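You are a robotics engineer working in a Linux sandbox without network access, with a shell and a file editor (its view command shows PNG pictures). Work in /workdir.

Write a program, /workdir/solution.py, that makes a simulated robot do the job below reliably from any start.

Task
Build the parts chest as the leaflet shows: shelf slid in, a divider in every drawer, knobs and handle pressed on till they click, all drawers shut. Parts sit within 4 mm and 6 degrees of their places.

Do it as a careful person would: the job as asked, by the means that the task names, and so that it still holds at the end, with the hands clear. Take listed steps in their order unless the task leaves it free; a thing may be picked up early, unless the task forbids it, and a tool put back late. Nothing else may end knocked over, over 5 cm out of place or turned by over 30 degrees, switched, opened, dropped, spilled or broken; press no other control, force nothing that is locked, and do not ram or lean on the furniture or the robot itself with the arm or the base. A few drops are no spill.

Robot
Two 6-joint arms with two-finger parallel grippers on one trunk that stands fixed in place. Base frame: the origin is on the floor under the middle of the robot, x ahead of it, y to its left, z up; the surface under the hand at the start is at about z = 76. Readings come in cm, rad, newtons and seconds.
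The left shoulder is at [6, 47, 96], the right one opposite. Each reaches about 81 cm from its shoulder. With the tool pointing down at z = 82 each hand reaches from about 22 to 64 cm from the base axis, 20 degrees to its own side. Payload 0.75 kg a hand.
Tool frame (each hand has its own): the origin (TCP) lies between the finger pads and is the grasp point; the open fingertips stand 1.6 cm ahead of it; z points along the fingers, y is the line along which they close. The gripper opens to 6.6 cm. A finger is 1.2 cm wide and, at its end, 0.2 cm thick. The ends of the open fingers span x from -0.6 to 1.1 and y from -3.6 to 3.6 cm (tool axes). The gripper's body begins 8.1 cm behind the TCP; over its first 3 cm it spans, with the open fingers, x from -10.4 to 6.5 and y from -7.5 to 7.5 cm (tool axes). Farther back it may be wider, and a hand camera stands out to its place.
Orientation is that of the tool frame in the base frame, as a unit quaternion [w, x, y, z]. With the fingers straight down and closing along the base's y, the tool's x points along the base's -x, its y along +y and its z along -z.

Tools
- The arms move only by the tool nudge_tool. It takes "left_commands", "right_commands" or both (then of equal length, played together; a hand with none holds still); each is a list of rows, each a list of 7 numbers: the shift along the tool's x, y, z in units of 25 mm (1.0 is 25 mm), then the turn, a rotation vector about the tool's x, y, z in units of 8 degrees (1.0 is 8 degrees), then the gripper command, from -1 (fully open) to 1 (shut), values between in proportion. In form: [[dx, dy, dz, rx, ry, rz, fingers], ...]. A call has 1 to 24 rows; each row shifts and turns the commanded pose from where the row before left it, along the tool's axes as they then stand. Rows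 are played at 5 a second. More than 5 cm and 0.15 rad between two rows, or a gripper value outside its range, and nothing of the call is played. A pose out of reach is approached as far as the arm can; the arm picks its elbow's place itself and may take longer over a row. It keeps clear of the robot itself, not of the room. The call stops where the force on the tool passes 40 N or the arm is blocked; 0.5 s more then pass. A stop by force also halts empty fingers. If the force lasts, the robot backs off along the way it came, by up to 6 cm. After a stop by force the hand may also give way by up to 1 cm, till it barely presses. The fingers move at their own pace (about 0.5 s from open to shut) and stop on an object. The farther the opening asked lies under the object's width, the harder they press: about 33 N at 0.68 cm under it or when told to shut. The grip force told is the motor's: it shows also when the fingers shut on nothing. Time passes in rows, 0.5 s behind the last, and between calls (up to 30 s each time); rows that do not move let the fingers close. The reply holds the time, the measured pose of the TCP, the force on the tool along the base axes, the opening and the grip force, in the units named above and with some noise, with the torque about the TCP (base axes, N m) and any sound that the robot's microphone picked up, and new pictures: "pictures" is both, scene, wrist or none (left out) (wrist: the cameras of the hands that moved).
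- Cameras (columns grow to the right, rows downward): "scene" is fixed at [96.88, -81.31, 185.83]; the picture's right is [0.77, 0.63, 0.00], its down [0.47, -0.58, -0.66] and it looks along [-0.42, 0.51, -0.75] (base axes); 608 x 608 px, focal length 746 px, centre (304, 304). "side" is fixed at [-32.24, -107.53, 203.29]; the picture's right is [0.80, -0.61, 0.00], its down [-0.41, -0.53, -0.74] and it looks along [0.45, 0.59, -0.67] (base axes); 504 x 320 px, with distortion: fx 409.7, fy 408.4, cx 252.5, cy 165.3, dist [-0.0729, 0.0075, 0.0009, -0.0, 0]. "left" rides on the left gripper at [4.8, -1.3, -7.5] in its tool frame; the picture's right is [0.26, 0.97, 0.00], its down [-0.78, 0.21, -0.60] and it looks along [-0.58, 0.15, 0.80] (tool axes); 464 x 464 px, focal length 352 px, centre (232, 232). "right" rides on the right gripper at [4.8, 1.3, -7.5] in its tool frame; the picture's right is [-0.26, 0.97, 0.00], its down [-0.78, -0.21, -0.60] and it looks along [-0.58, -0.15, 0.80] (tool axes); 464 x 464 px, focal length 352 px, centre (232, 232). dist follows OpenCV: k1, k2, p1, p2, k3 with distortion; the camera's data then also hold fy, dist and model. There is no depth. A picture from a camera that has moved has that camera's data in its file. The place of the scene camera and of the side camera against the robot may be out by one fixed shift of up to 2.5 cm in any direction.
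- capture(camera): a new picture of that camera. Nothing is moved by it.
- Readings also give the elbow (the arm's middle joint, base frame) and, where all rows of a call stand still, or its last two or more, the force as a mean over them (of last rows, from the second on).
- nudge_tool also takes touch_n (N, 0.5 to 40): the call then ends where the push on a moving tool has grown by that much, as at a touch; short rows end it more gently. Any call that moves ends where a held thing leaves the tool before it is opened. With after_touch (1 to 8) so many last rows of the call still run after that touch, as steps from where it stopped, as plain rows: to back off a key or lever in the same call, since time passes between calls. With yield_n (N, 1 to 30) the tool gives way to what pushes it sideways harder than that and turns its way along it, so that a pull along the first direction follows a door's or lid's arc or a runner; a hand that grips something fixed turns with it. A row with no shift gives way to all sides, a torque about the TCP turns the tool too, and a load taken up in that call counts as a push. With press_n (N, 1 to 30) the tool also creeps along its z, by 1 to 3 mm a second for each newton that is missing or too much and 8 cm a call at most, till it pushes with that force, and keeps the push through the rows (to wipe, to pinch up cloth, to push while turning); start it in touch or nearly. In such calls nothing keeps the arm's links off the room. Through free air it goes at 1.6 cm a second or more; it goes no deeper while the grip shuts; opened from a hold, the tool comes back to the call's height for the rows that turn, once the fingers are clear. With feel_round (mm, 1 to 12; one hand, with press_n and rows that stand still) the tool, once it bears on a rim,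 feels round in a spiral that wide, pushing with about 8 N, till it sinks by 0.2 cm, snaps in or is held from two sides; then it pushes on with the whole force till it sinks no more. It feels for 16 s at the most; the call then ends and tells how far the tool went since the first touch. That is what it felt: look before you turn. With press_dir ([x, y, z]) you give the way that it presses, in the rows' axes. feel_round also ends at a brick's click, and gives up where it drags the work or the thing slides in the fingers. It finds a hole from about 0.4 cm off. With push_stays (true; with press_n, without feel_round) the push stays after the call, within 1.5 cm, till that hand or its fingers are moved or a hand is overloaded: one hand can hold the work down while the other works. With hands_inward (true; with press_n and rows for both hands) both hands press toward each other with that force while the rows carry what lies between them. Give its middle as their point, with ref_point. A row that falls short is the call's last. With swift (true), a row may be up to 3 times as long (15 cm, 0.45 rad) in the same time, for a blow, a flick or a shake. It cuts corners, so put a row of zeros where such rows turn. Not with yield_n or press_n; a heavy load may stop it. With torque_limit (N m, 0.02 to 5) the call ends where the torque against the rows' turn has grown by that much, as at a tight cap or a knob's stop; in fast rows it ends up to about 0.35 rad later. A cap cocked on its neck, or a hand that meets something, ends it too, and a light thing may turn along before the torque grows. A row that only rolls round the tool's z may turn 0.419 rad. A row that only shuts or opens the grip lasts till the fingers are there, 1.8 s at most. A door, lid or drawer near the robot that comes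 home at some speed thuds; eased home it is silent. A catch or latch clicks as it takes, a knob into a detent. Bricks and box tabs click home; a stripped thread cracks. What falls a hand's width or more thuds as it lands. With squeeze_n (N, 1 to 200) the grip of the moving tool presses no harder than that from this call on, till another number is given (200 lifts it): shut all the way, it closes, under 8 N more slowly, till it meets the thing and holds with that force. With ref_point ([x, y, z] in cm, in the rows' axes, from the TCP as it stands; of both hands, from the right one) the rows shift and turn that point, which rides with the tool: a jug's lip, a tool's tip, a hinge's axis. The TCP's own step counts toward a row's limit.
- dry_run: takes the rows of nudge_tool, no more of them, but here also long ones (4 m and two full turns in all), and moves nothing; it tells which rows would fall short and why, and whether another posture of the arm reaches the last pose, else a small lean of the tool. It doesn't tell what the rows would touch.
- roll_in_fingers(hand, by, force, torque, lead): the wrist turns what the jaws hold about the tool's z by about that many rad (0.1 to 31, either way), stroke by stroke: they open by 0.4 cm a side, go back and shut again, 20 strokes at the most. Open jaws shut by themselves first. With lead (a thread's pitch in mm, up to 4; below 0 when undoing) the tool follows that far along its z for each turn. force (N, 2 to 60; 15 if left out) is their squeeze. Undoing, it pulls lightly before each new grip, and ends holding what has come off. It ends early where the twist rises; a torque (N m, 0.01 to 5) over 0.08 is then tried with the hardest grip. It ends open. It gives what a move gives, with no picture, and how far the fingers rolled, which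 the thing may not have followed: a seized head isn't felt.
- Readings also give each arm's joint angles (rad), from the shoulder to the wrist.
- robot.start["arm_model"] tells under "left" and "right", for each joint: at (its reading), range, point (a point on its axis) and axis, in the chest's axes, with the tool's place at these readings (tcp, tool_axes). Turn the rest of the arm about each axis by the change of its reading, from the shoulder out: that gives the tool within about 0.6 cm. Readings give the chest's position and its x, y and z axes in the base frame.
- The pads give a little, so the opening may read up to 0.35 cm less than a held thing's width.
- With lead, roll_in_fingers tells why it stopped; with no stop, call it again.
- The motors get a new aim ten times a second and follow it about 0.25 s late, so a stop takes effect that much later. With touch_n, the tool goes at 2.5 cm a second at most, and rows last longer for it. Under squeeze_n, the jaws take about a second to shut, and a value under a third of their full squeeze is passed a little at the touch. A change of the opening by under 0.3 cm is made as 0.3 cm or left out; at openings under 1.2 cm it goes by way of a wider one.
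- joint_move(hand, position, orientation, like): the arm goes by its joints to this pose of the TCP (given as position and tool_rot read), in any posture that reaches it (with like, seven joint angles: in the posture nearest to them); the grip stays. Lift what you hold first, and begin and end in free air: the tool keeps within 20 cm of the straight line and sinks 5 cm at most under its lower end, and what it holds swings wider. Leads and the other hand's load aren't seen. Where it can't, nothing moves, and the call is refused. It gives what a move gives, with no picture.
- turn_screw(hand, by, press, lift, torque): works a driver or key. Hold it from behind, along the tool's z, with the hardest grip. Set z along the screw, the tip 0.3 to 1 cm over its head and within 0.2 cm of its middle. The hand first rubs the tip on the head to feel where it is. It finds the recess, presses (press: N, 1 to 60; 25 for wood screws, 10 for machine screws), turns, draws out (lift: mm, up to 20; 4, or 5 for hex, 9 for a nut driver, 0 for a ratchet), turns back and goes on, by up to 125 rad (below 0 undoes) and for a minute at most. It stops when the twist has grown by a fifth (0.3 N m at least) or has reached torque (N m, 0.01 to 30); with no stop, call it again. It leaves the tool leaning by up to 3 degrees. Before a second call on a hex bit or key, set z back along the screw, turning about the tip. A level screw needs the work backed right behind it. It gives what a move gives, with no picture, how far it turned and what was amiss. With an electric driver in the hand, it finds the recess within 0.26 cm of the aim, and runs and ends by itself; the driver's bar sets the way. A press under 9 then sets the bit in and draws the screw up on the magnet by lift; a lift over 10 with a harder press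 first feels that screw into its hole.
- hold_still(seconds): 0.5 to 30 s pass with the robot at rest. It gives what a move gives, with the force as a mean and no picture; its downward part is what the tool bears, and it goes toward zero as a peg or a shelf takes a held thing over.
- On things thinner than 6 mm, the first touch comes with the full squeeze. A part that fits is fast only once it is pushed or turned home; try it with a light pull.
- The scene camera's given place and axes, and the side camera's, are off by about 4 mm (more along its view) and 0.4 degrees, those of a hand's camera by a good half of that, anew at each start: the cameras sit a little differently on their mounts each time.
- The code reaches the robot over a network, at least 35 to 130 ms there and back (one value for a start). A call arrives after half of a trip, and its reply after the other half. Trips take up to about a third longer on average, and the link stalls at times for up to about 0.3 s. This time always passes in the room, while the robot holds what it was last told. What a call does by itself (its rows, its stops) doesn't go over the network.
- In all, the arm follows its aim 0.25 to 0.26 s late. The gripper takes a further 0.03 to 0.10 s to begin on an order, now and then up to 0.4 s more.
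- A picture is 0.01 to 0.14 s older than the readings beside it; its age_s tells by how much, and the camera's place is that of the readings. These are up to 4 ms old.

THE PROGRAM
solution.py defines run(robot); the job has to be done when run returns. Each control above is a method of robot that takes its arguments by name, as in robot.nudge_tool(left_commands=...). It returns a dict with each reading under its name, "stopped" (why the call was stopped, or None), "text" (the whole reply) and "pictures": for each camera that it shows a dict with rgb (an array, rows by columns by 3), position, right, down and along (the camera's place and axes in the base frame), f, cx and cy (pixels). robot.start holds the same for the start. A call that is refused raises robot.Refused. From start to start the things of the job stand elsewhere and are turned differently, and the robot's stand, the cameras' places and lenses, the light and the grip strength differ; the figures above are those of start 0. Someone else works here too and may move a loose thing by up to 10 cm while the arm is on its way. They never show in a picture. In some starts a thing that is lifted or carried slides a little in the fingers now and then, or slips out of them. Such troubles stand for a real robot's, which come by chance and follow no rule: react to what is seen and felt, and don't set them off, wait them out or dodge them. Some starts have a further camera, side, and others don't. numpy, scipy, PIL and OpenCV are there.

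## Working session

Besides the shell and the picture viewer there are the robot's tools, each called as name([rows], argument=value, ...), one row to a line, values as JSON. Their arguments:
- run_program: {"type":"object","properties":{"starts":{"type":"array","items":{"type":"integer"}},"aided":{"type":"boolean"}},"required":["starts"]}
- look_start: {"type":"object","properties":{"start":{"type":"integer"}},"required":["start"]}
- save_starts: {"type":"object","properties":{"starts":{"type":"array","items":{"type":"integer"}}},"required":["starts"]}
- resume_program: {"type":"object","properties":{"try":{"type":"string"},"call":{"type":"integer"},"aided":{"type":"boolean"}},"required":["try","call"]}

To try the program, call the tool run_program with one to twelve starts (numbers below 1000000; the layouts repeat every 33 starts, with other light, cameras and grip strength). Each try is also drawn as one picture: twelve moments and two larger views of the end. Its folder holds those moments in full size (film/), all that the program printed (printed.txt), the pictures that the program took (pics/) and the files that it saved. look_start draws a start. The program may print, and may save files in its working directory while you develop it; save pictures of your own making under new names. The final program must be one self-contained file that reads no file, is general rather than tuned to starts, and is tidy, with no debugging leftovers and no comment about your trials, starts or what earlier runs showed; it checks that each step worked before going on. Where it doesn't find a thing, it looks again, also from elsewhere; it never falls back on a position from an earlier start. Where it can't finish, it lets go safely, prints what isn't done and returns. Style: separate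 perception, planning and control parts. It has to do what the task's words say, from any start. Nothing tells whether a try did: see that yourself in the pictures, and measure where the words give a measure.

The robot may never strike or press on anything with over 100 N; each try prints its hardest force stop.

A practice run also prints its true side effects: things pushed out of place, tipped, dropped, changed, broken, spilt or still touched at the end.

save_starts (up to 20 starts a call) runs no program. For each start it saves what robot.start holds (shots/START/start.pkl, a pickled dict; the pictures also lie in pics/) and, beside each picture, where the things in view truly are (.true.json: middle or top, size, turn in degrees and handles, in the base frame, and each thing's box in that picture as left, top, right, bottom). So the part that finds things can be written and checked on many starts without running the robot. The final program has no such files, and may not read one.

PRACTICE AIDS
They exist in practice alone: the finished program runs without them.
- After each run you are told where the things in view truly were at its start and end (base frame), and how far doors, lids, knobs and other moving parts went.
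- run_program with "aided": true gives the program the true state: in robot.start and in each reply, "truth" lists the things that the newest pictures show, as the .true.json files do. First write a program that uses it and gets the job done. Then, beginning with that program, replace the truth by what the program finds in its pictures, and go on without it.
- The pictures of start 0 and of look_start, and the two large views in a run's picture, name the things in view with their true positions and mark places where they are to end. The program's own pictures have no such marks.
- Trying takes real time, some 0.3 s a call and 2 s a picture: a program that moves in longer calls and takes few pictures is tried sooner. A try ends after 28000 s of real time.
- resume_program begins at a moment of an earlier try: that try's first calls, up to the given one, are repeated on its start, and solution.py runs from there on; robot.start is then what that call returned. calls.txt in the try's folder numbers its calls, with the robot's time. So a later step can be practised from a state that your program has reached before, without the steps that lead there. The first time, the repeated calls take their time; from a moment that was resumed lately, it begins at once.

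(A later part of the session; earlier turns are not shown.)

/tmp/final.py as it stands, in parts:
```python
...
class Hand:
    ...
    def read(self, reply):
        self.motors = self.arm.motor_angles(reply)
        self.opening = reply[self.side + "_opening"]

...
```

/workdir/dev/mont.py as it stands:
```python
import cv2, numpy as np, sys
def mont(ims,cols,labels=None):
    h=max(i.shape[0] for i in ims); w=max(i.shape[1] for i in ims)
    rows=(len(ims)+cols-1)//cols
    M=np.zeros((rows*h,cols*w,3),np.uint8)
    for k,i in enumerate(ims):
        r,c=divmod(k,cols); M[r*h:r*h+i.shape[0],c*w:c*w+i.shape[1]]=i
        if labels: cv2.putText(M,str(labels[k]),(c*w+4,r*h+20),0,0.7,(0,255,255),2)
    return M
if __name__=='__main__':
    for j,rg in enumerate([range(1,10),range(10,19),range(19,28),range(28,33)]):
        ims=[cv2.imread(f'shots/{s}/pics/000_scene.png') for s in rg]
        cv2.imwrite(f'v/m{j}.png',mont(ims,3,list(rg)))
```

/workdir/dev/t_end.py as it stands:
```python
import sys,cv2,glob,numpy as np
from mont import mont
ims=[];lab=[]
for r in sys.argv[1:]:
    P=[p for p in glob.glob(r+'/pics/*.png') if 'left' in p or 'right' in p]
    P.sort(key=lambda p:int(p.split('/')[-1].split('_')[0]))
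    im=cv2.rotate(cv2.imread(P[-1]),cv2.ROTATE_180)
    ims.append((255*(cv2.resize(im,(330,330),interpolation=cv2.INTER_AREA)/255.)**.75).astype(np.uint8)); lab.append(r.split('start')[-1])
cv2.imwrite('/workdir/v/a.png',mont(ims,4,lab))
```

```bash
cd /workdir/dev; python3 final.py /workdir/solution.py; wc /workdir/solution.py; python3 -c "import ast;ast.parse(open('/workdir/solution.py').read());print('ok')"; grep -n "open(\|pickle\|truth\|imwrite" /workdir/solution.py | head; df -h /workdir | tail -1
```

```text
unused local worth {'relief'}
unused []
undefined set()
lines 3478 over 120: 0 max 120
  3478  21384 176173 /workdir/solution.py
ok
/dev/vda        252G   47G   35G  58% /
```

run_program(starts=[448,449,450,451,452,453,454,455,456,457,458,459])

```text
start 448: the program ran to its end; ended at 2391 s after 1554 calls; force stops 0; side effects: none; picture: runs/040_start448/film.png
truly, at the start (base frame, cm): chest case middle [56.3, 4.3, 81.3], turned -114.0 degrees; ribbed shelf middle [70.8, -24.8, 77.8], turned 138.0 degrees; small steel drawer middle [42.2, 43.3, 77.8], turned -88.0 degrees; drawer divider middle [54.7, -12.7, 78.4], turned -98.0 degrees; small steel drawer middle [47.1, 31.4, 77.8], turned -98.0 degrees; drawer divider middle [54.2, -15.9, 78.4], turned -98.0 degrees; small steel drawer middle [41.8, 16.1, 77.8], turned -76.0 degrees; drawer divider middle [53.8, -19.1, 78.4], turned -98.0 degrees; small steel drawer middle [53.3, 40.2, 77.8], turned -85.0 degrees; drawer divider middle [53.3, -22.2, 78.4], turned -98.0 degrees; small steel drawer middle [58.9, 30.8, 77.8], turned -80.0 degrees; drawer divider middle [52.9, -25.4, 78.4], turned -98.0 degrees; small steel drawer middle [55.1, 20.0, 77.8], turned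 -87.0 degrees; drawer divider middle [52.4, -28.6, 78.4], turned -98.0 degrees; red knob middle [46.1, -45.3, 76.8], turned -89.0 degrees; red knob middle [37.8, -24.5, 76.8], turned -127.0 degrees
truly, at the end (base frame, cm): chest case middle [51.5, 6.2, 81.3], turned -89.0 degrees; ribbed shelf middle [51.6, 6.1, 82.2], turned 91.0 degrees; small steel drawer middle [51.6, 6.1, 83.5], turned -89.0 degrees; drawer divider middle [51.7, 11.7, 79.2], turned -178.0 degrees; small steel drawer middle [51.7, 0.5, 83.5], turned -89.0 degrees; drawer divider middle [51.9, 6.1, 83.5], turned 1.0 degrees; small steel drawer middle [51.4, 11.6, 83.5], turned -89.0 degrees; drawer divider middle [52.0, 0.6, 79.2], turned 1.0 degrees; small steel drawer middle [51.7, 0.6, 79.2], turned -89.0 degrees; drawer divider middle [51.8, 6.2, 79.2], turned 2.0 degrees; small steel drawer middle [51.5, 6.2, 79.2], turned -89.0 degrees; drawer divider middle [52.0, 0.5, 83.5], turned 1.0 degrees; small steel drawer middle [51.4, 11.8, 79.2], turned -89.0 degrees; drawer divider middle [51.7, 11.6, 83.5], turned -179.0 degrees; red knob middle [47.1, 0.5, 79.2], turned 91.0 degrees; red knob middle [47.1, 0.4, 83.5], turned 91.0 degrees
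The chest is built.

start 449: the program ran to its end; ended at 2217 s after 1457 calls; force stops 0; side effects: none; picture: runs/040_start449/film.png
truly, at the start (base frame, cm): chest case middle [52.3, -23.3, 81.3], turned 89.0 degrees; ribbed shelf middle [63.1, -46.1, 78.3], turned -97.0 degrees; small steel drawer middle [46.6, 24.2, 77.8], turned -85.0 degrees; drawer divider middle [53.1, -36.1, 78.4], turned -99.0 degrees; small steel drawer middle [41.6, 11.0, 77.8], turned -91.0 degrees; drawer divider middle [52.6, -39.3, 78.4], turned -99.0 degrees; small steel drawer middle [46.2, 3.6, 77.8], turned -93.0 degrees; drawer divider middle [52.1, -42.5, 78.4], turned -99.0 degrees; small steel drawer middle [70.7, 21.7, 77.8], turned -114.0 degrees; drawer divider middle [51.6, -45.6, 78.4], turned -99.0 degrees; small steel drawer middle [56.8, 15.9, 77.8], turned -73.0 degrees; drawer divider middle [51.1, -48.8, 78.4], turned -99.0 degrees; small steel drawer middle [57.4, 4.2, 77.8], turned -108.0 degrees; drawer divider middle [50.6, -51.9, 78.4], turned -99.0 degrees; red knob middle [50.2, -63.8, 76.8], turned -106.0 degrees; red knob middle [43.2, -27.4, 76.8], turned 157.0 degrees
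truly, at the end (base frame, cm): chest case middle [44.1, 4.1, 81.3], turned -89.0 degrees; ribbed shelf middle [44.1, 4.1, 82.2], turned -88.0 degrees; small steel drawer middle [44.0, 9.7, 83.5], turned -89.0 degrees; drawer divider middle [44.4, 4.2, 79.2], turned 1.0 degrees; small steel drawer middle [44.3, -1.4, 79.2], turned -89.0 degrees; drawer divider middle [44.5, 4.1, 83.5], turned 1.0 degrees; small steel drawer middle [44.0, 9.8, 79.2], turned -89.0 degrees; drawer divider middle [44.6, -1.5, 83.5], turned 1.0 degrees; small steel drawer middle [44.1, 4.1, 83.5], turned -89.0 degrees; drawer divider middle [44.3, 9.8, 79.2], turned 1.0 degrees; small steel drawer middle [44.1, 4.1, 79.2], turned -89.0 degrees; drawer divider middle [44.3, 9.6, 83.5], turned 2.0 degrees; small steel drawer middle [44.3, -1.5, 83.5], turned -89.0 degrees; drawer divider middle [44.5, -1.4, 79.2], turned 1.0 degrees; red knob middle [39.4, 9.6, 83.5], turned -89.0 degrees; red knob middle [39.5, 4.0, 79.2], turned -89.0 degrees
The chest is built.

start 450: the program ran to its end; ended at 2975 s after 1911 calls; force stops 5, the hardest at 40 N; side effects: none; picture: runs/040_start450/film.png
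truly, at the start (base frame, cm): chest case middle [59.7, 8.1, 81.3], turned -10.0 degrees; ribbed shelf middle [76.9, -28.9, 77.7], turned -111.0 degrees; small steel drawer middle [51.3, 38.2, 77.8], turned -83.0 degrees; drawer divider middle [55.3, -18.8, 78.4], turned -75.0 degrees; small steel drawer middle [53.1, 29.4, 77.8], turned -93.0 degrees; drawer divider middle [56.1, -21.9, 78.4], turned -75.0 degrees; small steel drawer middle [47.4, 19.4, 77.8], turned -110.0 degrees; drawer divider middle [56.9, -24.9, 78.4], turned -75.0 degrees; small steel drawer middle [63.2, 37.8, 77.8], turned -70.0 degrees; drawer divider middle [57.8, -28.0, 78.4], turned -75.0 degrees; small steel drawer middle [64.8, 28.0, 77.8], turned -96.0 degrees; drawer divider middle [58.6, -31.1, 78.4], turned -75.0 degrees; small steel drawer middle [62.4, 19.3, 77.8], turned -78.0 degrees; drawer divider middle [59.5, -34.2, 78.4], turned -75.0 degrees; red knob middle [54.1, -8.3, 76.8], turned 164.0 degrees; red knob middle [59.5, -3.9, 76.8], turned -110.0 degrees
truly, at the end (base frame, cm): chest case middle [57.0, -4.1, 81.3], turned -106.0 degrees; ribbed shelf middle [57.0, -4.0, 82.2], turned -106.0 degrees; small steel drawer middle [57.1, -3.9, 83.5], turned -106.0 degrees; drawer divider middle [58.9, 1.3, 83.5], turned -16.0 degrees; small steel drawer middle [55.5, -9.4, 79.2], turned -106.0 degrees; drawer divider middle [57.4, -4.1, 79.2], turned -16.0 degrees; small steel drawer middle [55.5, -9.3, 83.5], turned -106.0 degrees; drawer divider middle [58.9, 1.3, 79.2], turned -16.0 degrees; small steel drawer middle [58.5, 1.4, 79.2], turned -106.0 degrees; drawer divider middle [57.4, -3.9, 83.5], turned 164.0 degrees; small steel drawer middle [57.0, -4.0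, 79.2], turned -106.0 degrees; drawer divider middle [55.8, -9.5, 79.2], turned -16.0 degrees; small steel drawer middle [58.5, 1.4, 83.5], turned -106.0 degrees; drawer divider middle [55.9, -9.3, 83.5], turned 164.0 degrees; red knob middle [52.6, -2.8, 79.2], turned 74.0 degrees; red knob middle [54.1, 2.6, 79.2], turned 74.0 degrees
The chest is built.

start 451: the program ran to its end; ended at 2223 s after 1413 calls; force stops 0; side effects: none; picture: runs/040_start451/film.png
truly, at the start (base frame, cm): chest case middle [55.6, -6.9, 81.3], turned 5.0 degrees; ribbed shelf middle [67.4, -56.3, 78.0], turned 84.0 degrees; small steel drawer middle [42.1, 23.0, 77.8], turned -67.0 degrees; drawer divider middle [51.5, -30.8, 78.4], turned -91.0 degrees; small steel drawer middle [42.6, 9.9, 77.8], turned -89.0 degrees; drawer divider middle [51.4, -34.0, 78.4], turned -91.0 degrees; small steel drawer middle [45.1, 2.8, 77.8], turned -93.0 degrees; drawer divider middle [51.4, -37.2, 78.4], turned -91.0 degrees; small steel drawer middle [65.7, 23.0, 77.8], turned -67.0 degrees; drawer divider middle [51.3, -40.4, 78.4], turned -91.0 degrees; small steel drawer middle [63.9, 10.7, 77.8], turned -87.0 degrees; drawer divider middle [51.3, -43.6, 78.4], turned -91.0 degrees; small steel drawer middle [60.8, 3.1, 77.8], turned -94.0 degrees; drawer divider middle [51.2, -46.8, 78.4], turned -91.0 degrees; red knob middle [58.9, -59.5, 76.8], turned 80.0 degrees; red knob middle [42.3, -60.0, 76.9], turned -48.0 degrees
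truly, at the end (base frame, cm): chest case middle [50.5, 1.7, 81.3], turned -102.0 degrees; ribbed shelf middle [50.4, 1.6, 82.2], turned 78.0 degrees; small steel drawer middle [49.3, -3.8, 83.5], turned -102.0 degrees; drawer divider middle [50.8, 1.5, 79.2], turned -12.0 degrees; small steel drawer middle [49.3, -3.9, 79.2], turned -102.0 degrees; drawer divider middle [52.0, 7.2, 79.2], turned -12.0 degrees; small steel drawer middle [50.5, 1.6, 83.5], turned -102.0 degrees; drawer divider middle [50.8, 1.6, 83.5], turned -13.0 degrees; small steel drawer middle [51.7, 7.2, 83.5], turned -102.0 degrees; drawer divider middle [52.0, 7.1, 83.5], turned -12.0 degrees; small steel drawer middle [50.5, 1.6, 79.2], turned -102.0 degrees; drawer divider middle [49.5, -4.0, 79.2], turned -13.0 degrees; small steel drawer middle [51.7, 7.3, 79.2], turned -102.0 degrees; drawer divider middle [49.5, -4.0, 83.5], turned -12.0 degrees; red knob middle [46.0, 2.6, 79.2], turned 78.0 degrees; red knob middle [44.8, -2.8, 83.5], turned -102.0 degrees
The chest is built.

start 452: the program ran to its end; ended at 2273 s after 1485 calls; force stops 0; side effects: none; picture: runs/040_start452/film.png
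truly, at the start (base frame, cm): chest case middle [57.2, -4.6, 81.3], turned 77.0 degrees; ribbed shelf middle [66.5, -35.0, 78.3], turned -100.0 degrees; small steel drawer middle [47.9, 29.1, 77.8], turned -99.0 degrees; drawer divider middle [53.5, -27.2, 78.4], turned -89.0 degrees; small steel drawer middle [45.6, 21.2, 77.8], turned -93.0 degrees; drawer divider middle [53.5, -30.4, 78.4], turned -89.0 degrees; small steel drawer middle [41.3, 7.9, 77.8], turned -94.0 degrees; drawer divider middle [53.6, -33.6, 78.4], turned -89.0 degrees; small steel drawer middle [60.0, 32.3, 77.8], turned -86.0 degrees; drawer divider middle [53.6, -36.8, 78.4], turned -89.0 degrees; small steel drawer middle [61.2, 23.9, 77.8], turned -89.0 degrees; drawer divider middle [53.7, -40.0, 78.4], turned -89.0 degrees; small steel drawer middle [60.0, 12.0, 77.8], turned -124.0 degrees; drawer divider middle [53.8, -43.2, 78.4], turned -89.0 degrees; red knob middle [37.4, -30.3, 76.8], turned 171.0 degrees; red knob middle [64.0, -21.6, 76.8], turned 147.0 degrees
truly, at the end (base frame, cm): chest case middle [51.8, 3.2, 81.3], turned -82.0 degrees; ribbed shelf middle [51.8, 3.1, 82.2], turned -82.0 degrees; small steel drawer middle [51.0, 8.8, 79.2], turned -82.0 degrees; drawer divider middle [52.1, 3.2, 79.2], turned 9.0 degrees; small steel drawer middle [51.1, 8.6, 83.5], turned -82.0 degrees; drawer divider middle [52.9, -2.3, 83.5], turned 8.0 degrees; small steel drawer middle [51.9, 3.1, 83.5], turned -82.0 degrees; drawer divider middle [52.9, -2.3, 79.2], turned 8.0 degrees; small steel drawer middle [51.9, 3.2, 79.2], turned -82.0 degrees; drawer divider middle [51.3, 8.8, 79.2], turned 8.0 degrees; small steel drawer middle [52.6, -2.3, 83.5], turned -82.0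 degrees; drawer divider middle [51.4, 8.6, 83.5], turned -172.0 degrees; small steel drawer middle [52.6, -2.3, 79.2], turned -82.0 degrees; drawer divider middle [52.1, 3.2, 83.5], turned 8.0 degrees; red knob middle [48.0, -2.9, 79.2], turned 98.0 degrees; red knob middle [46.5, 7.9, 83.5], turned 98.0 degrees
The chest is built.

start 453: the program ran to its end; ended at 2215 s after 1436 calls; force stops 0; side effects: none; picture: runs/040_start453/film.png
truly, at the start (base frame, cm): chest case middle [52.6, -14.3, 81.3], turned 92.0 degrees; ribbed shelf middle [72.5, -44.1, 77.8], turned 144.0 degrees; small steel drawer middle [44.7, 22.7, 77.8], turned -54.0 degrees; drawer divider middle [54.1, -32.7, 78.4], turned -98.0 degrees; small steel drawer middle [43.0, 12.1, 77.8], turned -97.0 degrees; drawer divider middle [53.6, -35.9, 78.4], turned -98.0 degrees; small steel drawer middle [47.2, 0.2, 77.8], turned -101.0 degrees; drawer divider middle [53.2, -39.1, 78.4], turned -98.0 degrees; small steel drawer middle [59.4, 23.6, 77.8], turned -118.0 degrees; drawer divider middle [52.7, -42.2, 78.4], turned -98.0 degrees; small steel drawer middle [57.1, 12.5, 77.8], turned -71.0 degrees; drawer divider middle [52.3, -45.4, 78.4], turned -98.0 degrees; small steel drawer middle [58.3, 2.7, 77.8], turned -79.0 degrees; drawer divider middle [51.9, -48.6, 78.4], turned -98.0 degrees; red knob middle [54.2, -59.3, 76.8], turned 102.0 degrees; red knob middle [36.8, -53.2, 76.8], turned 172.0 degrees
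truly, at the end (base frame, cm): chest case middle [54.0, 0.4, 81.3], turned -106.0 degrees; ribbed shelf middle [54.0, 0.3, 82.2], turned 74.0 degrees; small steel drawer middle [52.4, -5.0, 83.5], turned -106.0 degrees; drawer divider middle [52.8, -5.0, 79.2], turned -17.0 degrees; small steel drawer middle [54.0, 0.4, 79.2], turned -106.0 degrees; drawer divider middle [52.7, -5.1, 83.5], turned 164.0 degrees; small steel drawer middle [54.0, 0.3, 83.5], turned -106.0 degrees; drawer divider middle [54.3, 0.3, 79.2], turned -16.0 degrees; small steel drawer middle [52.5, -5.0, 79.2], turned -106.0 degrees; drawer divider middle [55.9, 5.7, 79.2], turned -16.0 degrees; small steel drawer middle [55.5, 5.7, 83.5], turned -106.0 degrees; drawer divider middle [55.8, 5.7, 83.5], turned -16.0 degrees; small steel drawer middle [55.6, 5.8, 79.2], turned -106.0 degrees; drawer divider middle [54.3, 0.2, 83.5], turned -16.0 degrees; red knob middle [48.0, -3.7, 79.2], turned -106.0 degrees; red knob middle [48.0, -3.7, 83.5], turned -106.0 degrees
The chest is built.

start 454: the program ran to its end; ended at 2389 s after 1541 calls; force stops 0; side effects: none; picture: runs/040_start454/film.png
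truly, at the start (base frame, cm): chest case middle [53.6, -3.4, 81.3], turned 65.0 degrees; ribbed shelf middle [64.8, -37.1, 78.3], turned -83.0 degrees; small steel drawer middle [47.1, 31.1, 77.8], turned -109.0 degrees; drawer divider middle [50.3, -22.8, 78.4], turned -85.0 degrees; small steel drawer middle [43.3, 21.1, 77.8], turned -93.0 degrees; drawer divider middle [50.6, -25.9, 78.4], turned -85.0 degrees; small steel drawer middle [46.3, 10.9, 77.8], turned -90.0 degrees; drawer divider middle [50.8, -29.1, 78.4], turned -85.0 degrees; small steel drawer middle [61.1, 34.8, 77.8], turned -111.0 degrees; drawer divider middle [51.1, -32.3, 78.4], turned -85.0 degrees; small steel drawer middle [54.0, 19.8, 77.8], turned -89.0 degrees; drawer divider middle [51.4, -35.5, 78.4], turned -85.0 degrees; small steel drawer middle [57.5, 11.4, 77.8], turned -95.0 degrees; drawer divider middle [51.6, -38.7, 78.4], turned -85.0 degrees; red knob middle [38.1, -38.5, 76.8], turned -125.0 degrees; red knob middle [39.1, 5.7, 76.8], turned -110.0 degrees
truly, at the end (base frame, cm): chest case middle [52.9, -0.2, 81.3], turned -106.0 degrees; ribbed shelf middle [52.9, -0.3, 82.2], turned -106.0 degrees; small steel drawer middle [51.4, -5.7, 83.5], turned -106.0 degrees; drawer divider middle [51.7, -5.8, 83.5], turned -16.0 degrees; small steel drawer middle [53.0, -0.2, 79.2], turned -106.0 degrees; drawer divider middle [53.2, -0.3, 79.2], turned 164.0 degrees; small steel drawer middle [51.4, -5.7, 79.2], turned -106.0 degrees; drawer divider middle [54.7, 5.0, 79.2], turned -15.0 degrees; small steel drawer middle [54.4, 5.0, 83.5], turned -106.0 degrees; drawer divider middle [53.3, -0.5, 83.5], turned -16.0 degrees; small steel drawer middle [52.9, -0.3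, 83.5], turned -106.0 degrees; drawer divider middle [54.7, 4.8, 83.5], turned -16.0 degrees; small steel drawer middle [54.4, 5.1, 79.2], turned -106.0 degrees; drawer divider middle [51.7, -5.9, 79.2], turned -16.0 degrees; red knob middle [47.0, -4.5, 79.2], turned 74.0 degrees; red knob middle [48.5, 1.1, 79.2], turned 74.0 degrees
The chest is built.

start 455: the program ran to its end; ended at 3431 s after 1843 calls; force stops 0; side effects: none; picture: runs/040_start455/film.png
truly, at the start (base frame, cm): chest case middle [55.4, -14.9, 81.3], turned -98.0 degrees; ribbed shelf middle [63.0, -45.0, 78.3], turned -90.0 degrees; small steel drawer middle [45.0, 25.1, 77.8], turned -59.0 degrees; drawer divider middle [50.7, -39.3, 78.4], turned -80.0 degrees; small steel drawer middle [44.3, 13.5, 77.8], turned -77.0 degrees; drawer divider middle [51.2, -42.4, 78.4], turned -80.0 degrees; small steel drawer middle [41.8, -1.1, 77.8], turned -88.0 degrees; drawer divider middle [51.8, -45.6, 78.4], turned -80.0 degrees; small steel drawer middle [63.7, 24.2, 77.8], turned -103.0 degrees; drawer divider middle [52.4, -48.7, 78.4], turned -80.0 degrees; small steel drawer middle [56.4, 13.2, 77.8], turned -92.0 degrees; drawer divider middle [52.9, -51.9, 78.4], turned -80.0 degrees; small steel drawer middle [54.8, 2.3, 77.8], turned -94.0 degrees; drawer divider middle [53.5, -55.0, 78.4], turned -80.0 degrees; red knob middle [42.1, -24.9, 76.8], turned 102.0 degrees; red knob middle [37.8, -53.9, 76.8], turned -152.0 degrees
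truly, at the end (base frame, cm): chest case middle [49.5, 1.7, 81.3], turned -84.0 degrees; ribbed shelf middle [49.4, 1.7, 82.2], turned -84.0 degrees; small steel drawer middle [49.0, 7.2, 83.5], turned -84.0 degrees; small steel drawer middle [50.0, -3.9, 83.5], turned -85.0 degrees; small steel drawer middle [49.5, 1.7, 83.5], turned -84.0 degrees; small steel drawer middle [48.9, 7.4, 79.2], turned -84.0 degrees; small steel drawer middle [49.5, 1.8, 79.2], turned -84.0 degrees; small steel drawer middle [50.0, -3.8, 79.2], turned -85.0 degrees; red knob middle [45.4, -4.2, 79.2], turned 95.0 degrees; red knob middle [44.4, 7.0, 79.2], turned 96.0 degrees; red knob middle [44.4, 6.8, 83.5], turned 96.0 degrees; red knob middle [45.5, -4.4, 83.5], turned 95.0 degrees; carrying handle middle [39.6, -16.9, 77.4], turned 70.0 degrees; knob block middle [43.2, -43.5, 76.6], turned -90.0 degrees; divider block middle [52.0, -47.0, 77.0], turned -81.0 degrees; handle block middle [39.8, -11.7, 76.6], turned -81.0 degrees
Not done: fitting a handle (1), checking that the drawers are shut (1)
Last trouble: no handle is found

start 456: the program ran to its end; ended at 2087 s after 1392 calls; force stops 0; side effects: none; picture: runs/040_start456/film.png
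truly, at the start (base frame, cm): chest case middle [52.7, -6.8, 81.3], turned -94.0 degrees; ribbed shelf middle [68.4, -29.1, 77.9], turned -97.0 degrees; small steel drawer middle [46.8, 34.8, 77.8], turned -89.0 degrees; drawer divider middle [52.5, -20.6, 78.4], turned -96.0 degrees; small steel drawer middle [47.8, 26.2, 77.8], turned -81.0 degrees; drawer divider middle [52.2, -23.8, 78.4], turned -96.0 degrees; small steel drawer middle [41.5, 17.1, 77.8], turned -79.0 degrees; drawer divider middle [51.9, -26.9, 78.4], turned -96.0 degrees; small steel drawer middle [64.3, 37.8, 77.8], turned -55.0 degrees; drawer divider middle [51.5, -30.1, 78.4], turned -96.0 degrees; small steel drawer middle [59.8, 26.5, 77.8], turned -91.0 degrees; drawer divider middle [51.2, -33.3, 78.4], turned -96.0 degrees; small steel drawer middle [59.0, 14.8, 77.8], turned -67.0 degrees; drawer divider middle [50.9, -36.5, 78.4], turned -96.0 degrees; red knob middle [37.6, -33.5, 76.8], turned 148.0 degrees; red knob middle [41.7, -43.5, 76.9], turned -123.0 degrees
truly, at the end (base frame, cm): chest case middle [52.0, -10.2, 81.3], turned -135.0 degrees; ribbed shelf middle [52.0, -10.3, 82.2], turned -135.0 degrees; small steel drawer middle [48.1, -14.1, 83.5], turned -135.0 degrees; drawer divider middle [52.2, -10.5, 79.2], turned 134.0 degrees; small steel drawer middle [55.9, -6.3, 79.2], turned -135.0 degrees; drawer divider middle [48.2, -14.3, 79.2], turned 134.0 degrees; small steel drawer middle [52.1, -10.2, 83.5], turned -135.0 degrees; drawer divider middle [56.2, -6.6, 83.5], turned 135.0 degrees; small steel drawer middle [48.0, -14.1, 79.2], turned -136.0 degrees; drawer divider middle [48.3, -14.4, 83.5], turned 135.0 degrees; small steel drawer middle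 [56.0, -6.4, 83.5], turned -135.0 degrees; drawer divider middle [56.1, -6.5, 79.2], turned 135.0 degrees; small steel drawer middle [52.0, -10.3, 79.2], turned -135.0 degrees; drawer divider middle [52.3, -10.5, 83.5], turned 134.0 degrees; red knob middle [44.8, -10.9, 83.5], turned 45.0 degrees; red knob middle [52.7, -3.1, 83.5], turned 45.0 degrees
The chest is built.

start 457: the program ran to its end; ended at 2555 s after 1611 calls; force stops 0; side effects: none; picture: runs/040_start457/film.png
truly, at the start (base frame, cm): chest case middle [54.9, -6.7, 81.3], turned -99.0 degrees; ribbed shelf middle [66.5, -34.0, 78.3], turned -72.0 degrees; small steel drawer middle [42.6, 29.5, 77.8], turned -87.0 degrees; drawer divider middle [50.5, -27.7, 78.4], turned -82.0 degrees; small steel drawer middle [43.9, 22.1, 77.8], turned -92.0 degrees; drawer divider middle [50.9, -30.8, 78.4], turned -82.0 degrees; small steel drawer middle [46.7, 11.1, 77.8], turned -63.0 degrees; drawer divider middle [51.3, -34.0, 78.4], turned -82.0 degrees; small steel drawer middle [62.4, 32.9, 77.8], turned -125.0 degrees; drawer divider middle [51.7, -37.2, 78.4], turned -82.0 degrees; small steel drawer middle [58.3, 23.5, 77.8], turned -87.0 degrees; drawer divider middle [52.1, -40.4, 78.4], turned -82.0 degrees; small steel drawer middle [57.5, 10.7, 77.8], turned -88.0 degrees; drawer divider middle [52.6, -43.5, 78.4], turned -82.0 degrees; red knob middle [39.3, -26.0, 76.8], turned -151.0 degrees; red knob middle [42.1, -48.7, 76.8], turned -179.0 degrees
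truly, at the end (base frame, cm): chest case middle [49.3, 15.3, 81.3], turned -24.0 degrees; ribbed shelf middle [49.4, 15.3, 82.2], turned -24.0 degrees; small steel drawer middle [44.1, 17.7, 79.2], turned -24.0 degrees; drawer divider middle [54.7, 13.3, 79.2], turned 66.0 degrees; small steel drawer middle [44.3, 17.6, 83.5], turned -24.0 degrees; drawer divider middle [49.5, 15.6, 79.2], turned 66.0 degrees; small steel drawer middle [49.4, 15.3, 83.5], turned -24.0 degrees; drawer divider middle [44.2, 17.9, 79.2], turned -114.0 degrees; small steel drawer middle [49.4, 15.3, 79.2], turned -24.0 degrees; drawer divider middle [44.5, 17.9, 83.5], turned -114.0 degrees; small steel drawer middle [54.5, 13.1, 83.5], turned -24.0 degrees; drawer divider middle [54.6, 13.3, 83.5], turned 65.0 degrees; small steel drawer middle [54.5, 13.0, 79.2], turned -24.0 degrees; drawer divider middle [49.6, 15.6, 83.5], turned 66.0 degrees; red knob middle [42.4, 13.4, 83.5], turned -24.0 degrees; red knob middle [47.6, 11.1, 83.5], turned -24.0 degrees
The chest is built.

start 458: the program ran to its end; ended at 2660 s after 1755 calls; force stops 0; side effects: none; picture: runs/040_start458/film.png
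truly, at the start (base frame, cm): chest case middle [54.2, 0.5, 81.3], turned -174.0 degrees; ribbed shelf middle [65.2, -47.3, 77.7], turned 98.0 degrees; small steel drawer middle [47.7, 34.7, 77.8], turned -57.0 degrees; drawer divider middle [52.8, -27.7, 78.4], turned -92.0 degrees; small steel drawer middle [46.1, 21.7, 77.8], turned -82.0 degrees; drawer divider middle [52.7, -30.9, 78.4], turned -92.0 degrees; small steel drawer middle [44.8, 12.0, 77.8], turned -81.0 degrees; drawer divider middle [52.6, -34.1, 78.4], turned -92.0 degrees; small steel drawer middle [65.7, 34.2, 77.8], turned -53.0 degrees; drawer divider middle [52.4, -37.3, 78.4], turned -92.0 degrees; small steel drawer middle [59.6, 22.4, 77.8], turned -77.0 degrees; drawer divider middle [52.3, -40.5, 78.4], turned -92.0 degrees; small steel drawer middle [57.8, 11.7, 77.8], turned -84.0 degrees; drawer divider middle [52.2, -43.7, 78.4], turned -92.0 degrees; red knob middle [37.4, -33.0, 76.8], turned -71.0 degrees; red knob middle [63.3, -9.6, 76.8], turned -174.0 degrees
truly, at the end (base frame, cm): chest case middle [52.3, 7.6, 81.3], turned -89.0 degrees; ribbed shelf middle [52.3, 7.5, 82.2], turned 91.0 degrees; small steel drawer middle [52.3, 7.6, 83.5], turned -89.0 degrees; drawer divider middle [52.7, 1.8, 83.5], turned 1.0 degrees; small steel drawer middle [52.2, 13.2, 83.5], turned -89.0 degrees; drawer divider middle [52.7, 1.8, 79.2], turned 1.0 degrees; small steel drawer middle [52.3, 7.6, 79.2], turned -89.0 degrees; drawer divider middle [52.5, 13.3, 79.2], turned 2.0 degrees; small steel drawer middle [52.4, 1.9, 83.5], turned -89.0 degrees; drawer divider middle [52.6, 7.6, 83.5], turned 1.0 degrees; small steel drawer middle [52.2, 13.3, 79.2], turned -89.0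 degrees; drawer divider middle [52.5, 13.2, 83.5], turned 1.0 degrees; small steel drawer middle [52.4, 1.9, 79.2], turned -89.0 degrees; drawer divider middle [52.5, 7.5, 79.2], turned -178.0 degrees; red knob middle [47.6, 13.2, 83.5], turned 91.0 degrees; red knob middle [47.7, 7.5, 83.5], turned 91.0 degrees
The chest is built.

start 459: the program ran to its end; ended at 3637 s after 2371 calls; force stops 0; side effects: none; picture: runs/040_start459/film.png
truly, at the start (base frame, cm): chest case middle [56.7, 3.9, 81.3], turned -109.0 degrees; ribbed shelf middle [65.7, -28.7, 78.3], turned 128.0 degrees; small steel drawer middle [44.1, 39.8, 77.8], turned -66.0 degrees; drawer divider middle [52.6, -21.2, 78.4], turned -93.0 degrees; small steel drawer middle [41.9, 29.7, 77.8], turned -107.0 degrees; drawer divider middle [52.4, -24.4, 78.4], turned -93.0 degrees; small steel drawer middle [41.1, 18.0, 77.8], turned -93.0 degrees; drawer divider middle [52.3, -27.6, 78.4], turned -93.0 degrees; small steel drawer middle [61.5, 37.7, 77.8], turned -97.0 degrees; drawer divider middle [52.1, -30.8, 78.4], turned -93.0 degrees; small steel drawer middle [55.9, 28.7, 77.8], turned -85.0 degrees; drawer divider middle [52.0, -34.0, 78.4], turned -93.0 degrees; small steel drawer middle [56.1, 18.5, 77.8], turned -103.0 degrees; drawer divider middle [51.8, -37.1, 78.4], turned -93.0 degrees; red knob middle [49.7, -43.5, 76.8], turned 146.0 degrees; red knob middle [68.6, -43.3, 76.9], turned 94.0 degrees
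truly, at the end (base frame, cm): chest case middle [52.0, 8.4, 81.3], turned -72.0 degrees; ribbed shelf middle [52.0, 8.3, 82.2], turned 108.0 degrees; small steel drawer middle [53.8, 3.1, 83.5], turned -72.0 degrees; drawer divider middle [50.5, 13.9, 79.2], turned 18.0 degrees; small steel drawer middle [52.0, 8.5, 79.2], turned -72.0 degrees; drawer divider middle [54.0, 3.2, 79.2], turned 18.0 degrees; small steel drawer middle [52.1, 8.3, 83.5], turned -72.0 degrees; drawer divider middle [52.3, 8.5, 79.2], turned -162.0 degrees; small steel drawer middle [50.4, 13.6, 83.5], turned -72.0 degrees; drawer divider middle [50.7, 13.6, 83.5], turned -163.0 degrees; small steel drawer middle [53.8, 3.1, 79.2], turned -72.0 degrees; drawer divider middle [54.0, 3.2, 83.5], turned 18.0 degrees; small steel drawer middle [50.3, 13.8, 79.2], turned -72.0 degrees; drawer divider middle [52.3, 8.4, 83.5], turned -162.0 degrees; red knob middle [47.7, 6.9, 83.5], turned 108.0 degrees; red knob middle [46.0, 12.1, 83.5], turned 108.0 degrees
The chest is built.
```

```bash
cd /workdir/dev; python3 t_end.py /workdir/runs/040_*; ls /workdir/runs/040_start455 | head; cat /workdir/runs/040_start455/printed.txt | tail; tail -5 /workdir/runs/040_start455/calls.txt; ls /workdir/runs/040_start455/pics | wc -l
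```

```text
calls.txt
film
film.png
pics
printed.txt
solution.py
Not done: fitting a handle (1), checking that the drawers are shut (1)
Last trouble: no handle is found
1839 3417.3 s nudge_tool
1840 3422.7 s nudge_tool
1841 3429.4 s nudge_tool
1842 3430.4 s nudge_tool
1843 3431.3 s nudge_tool
1386
```

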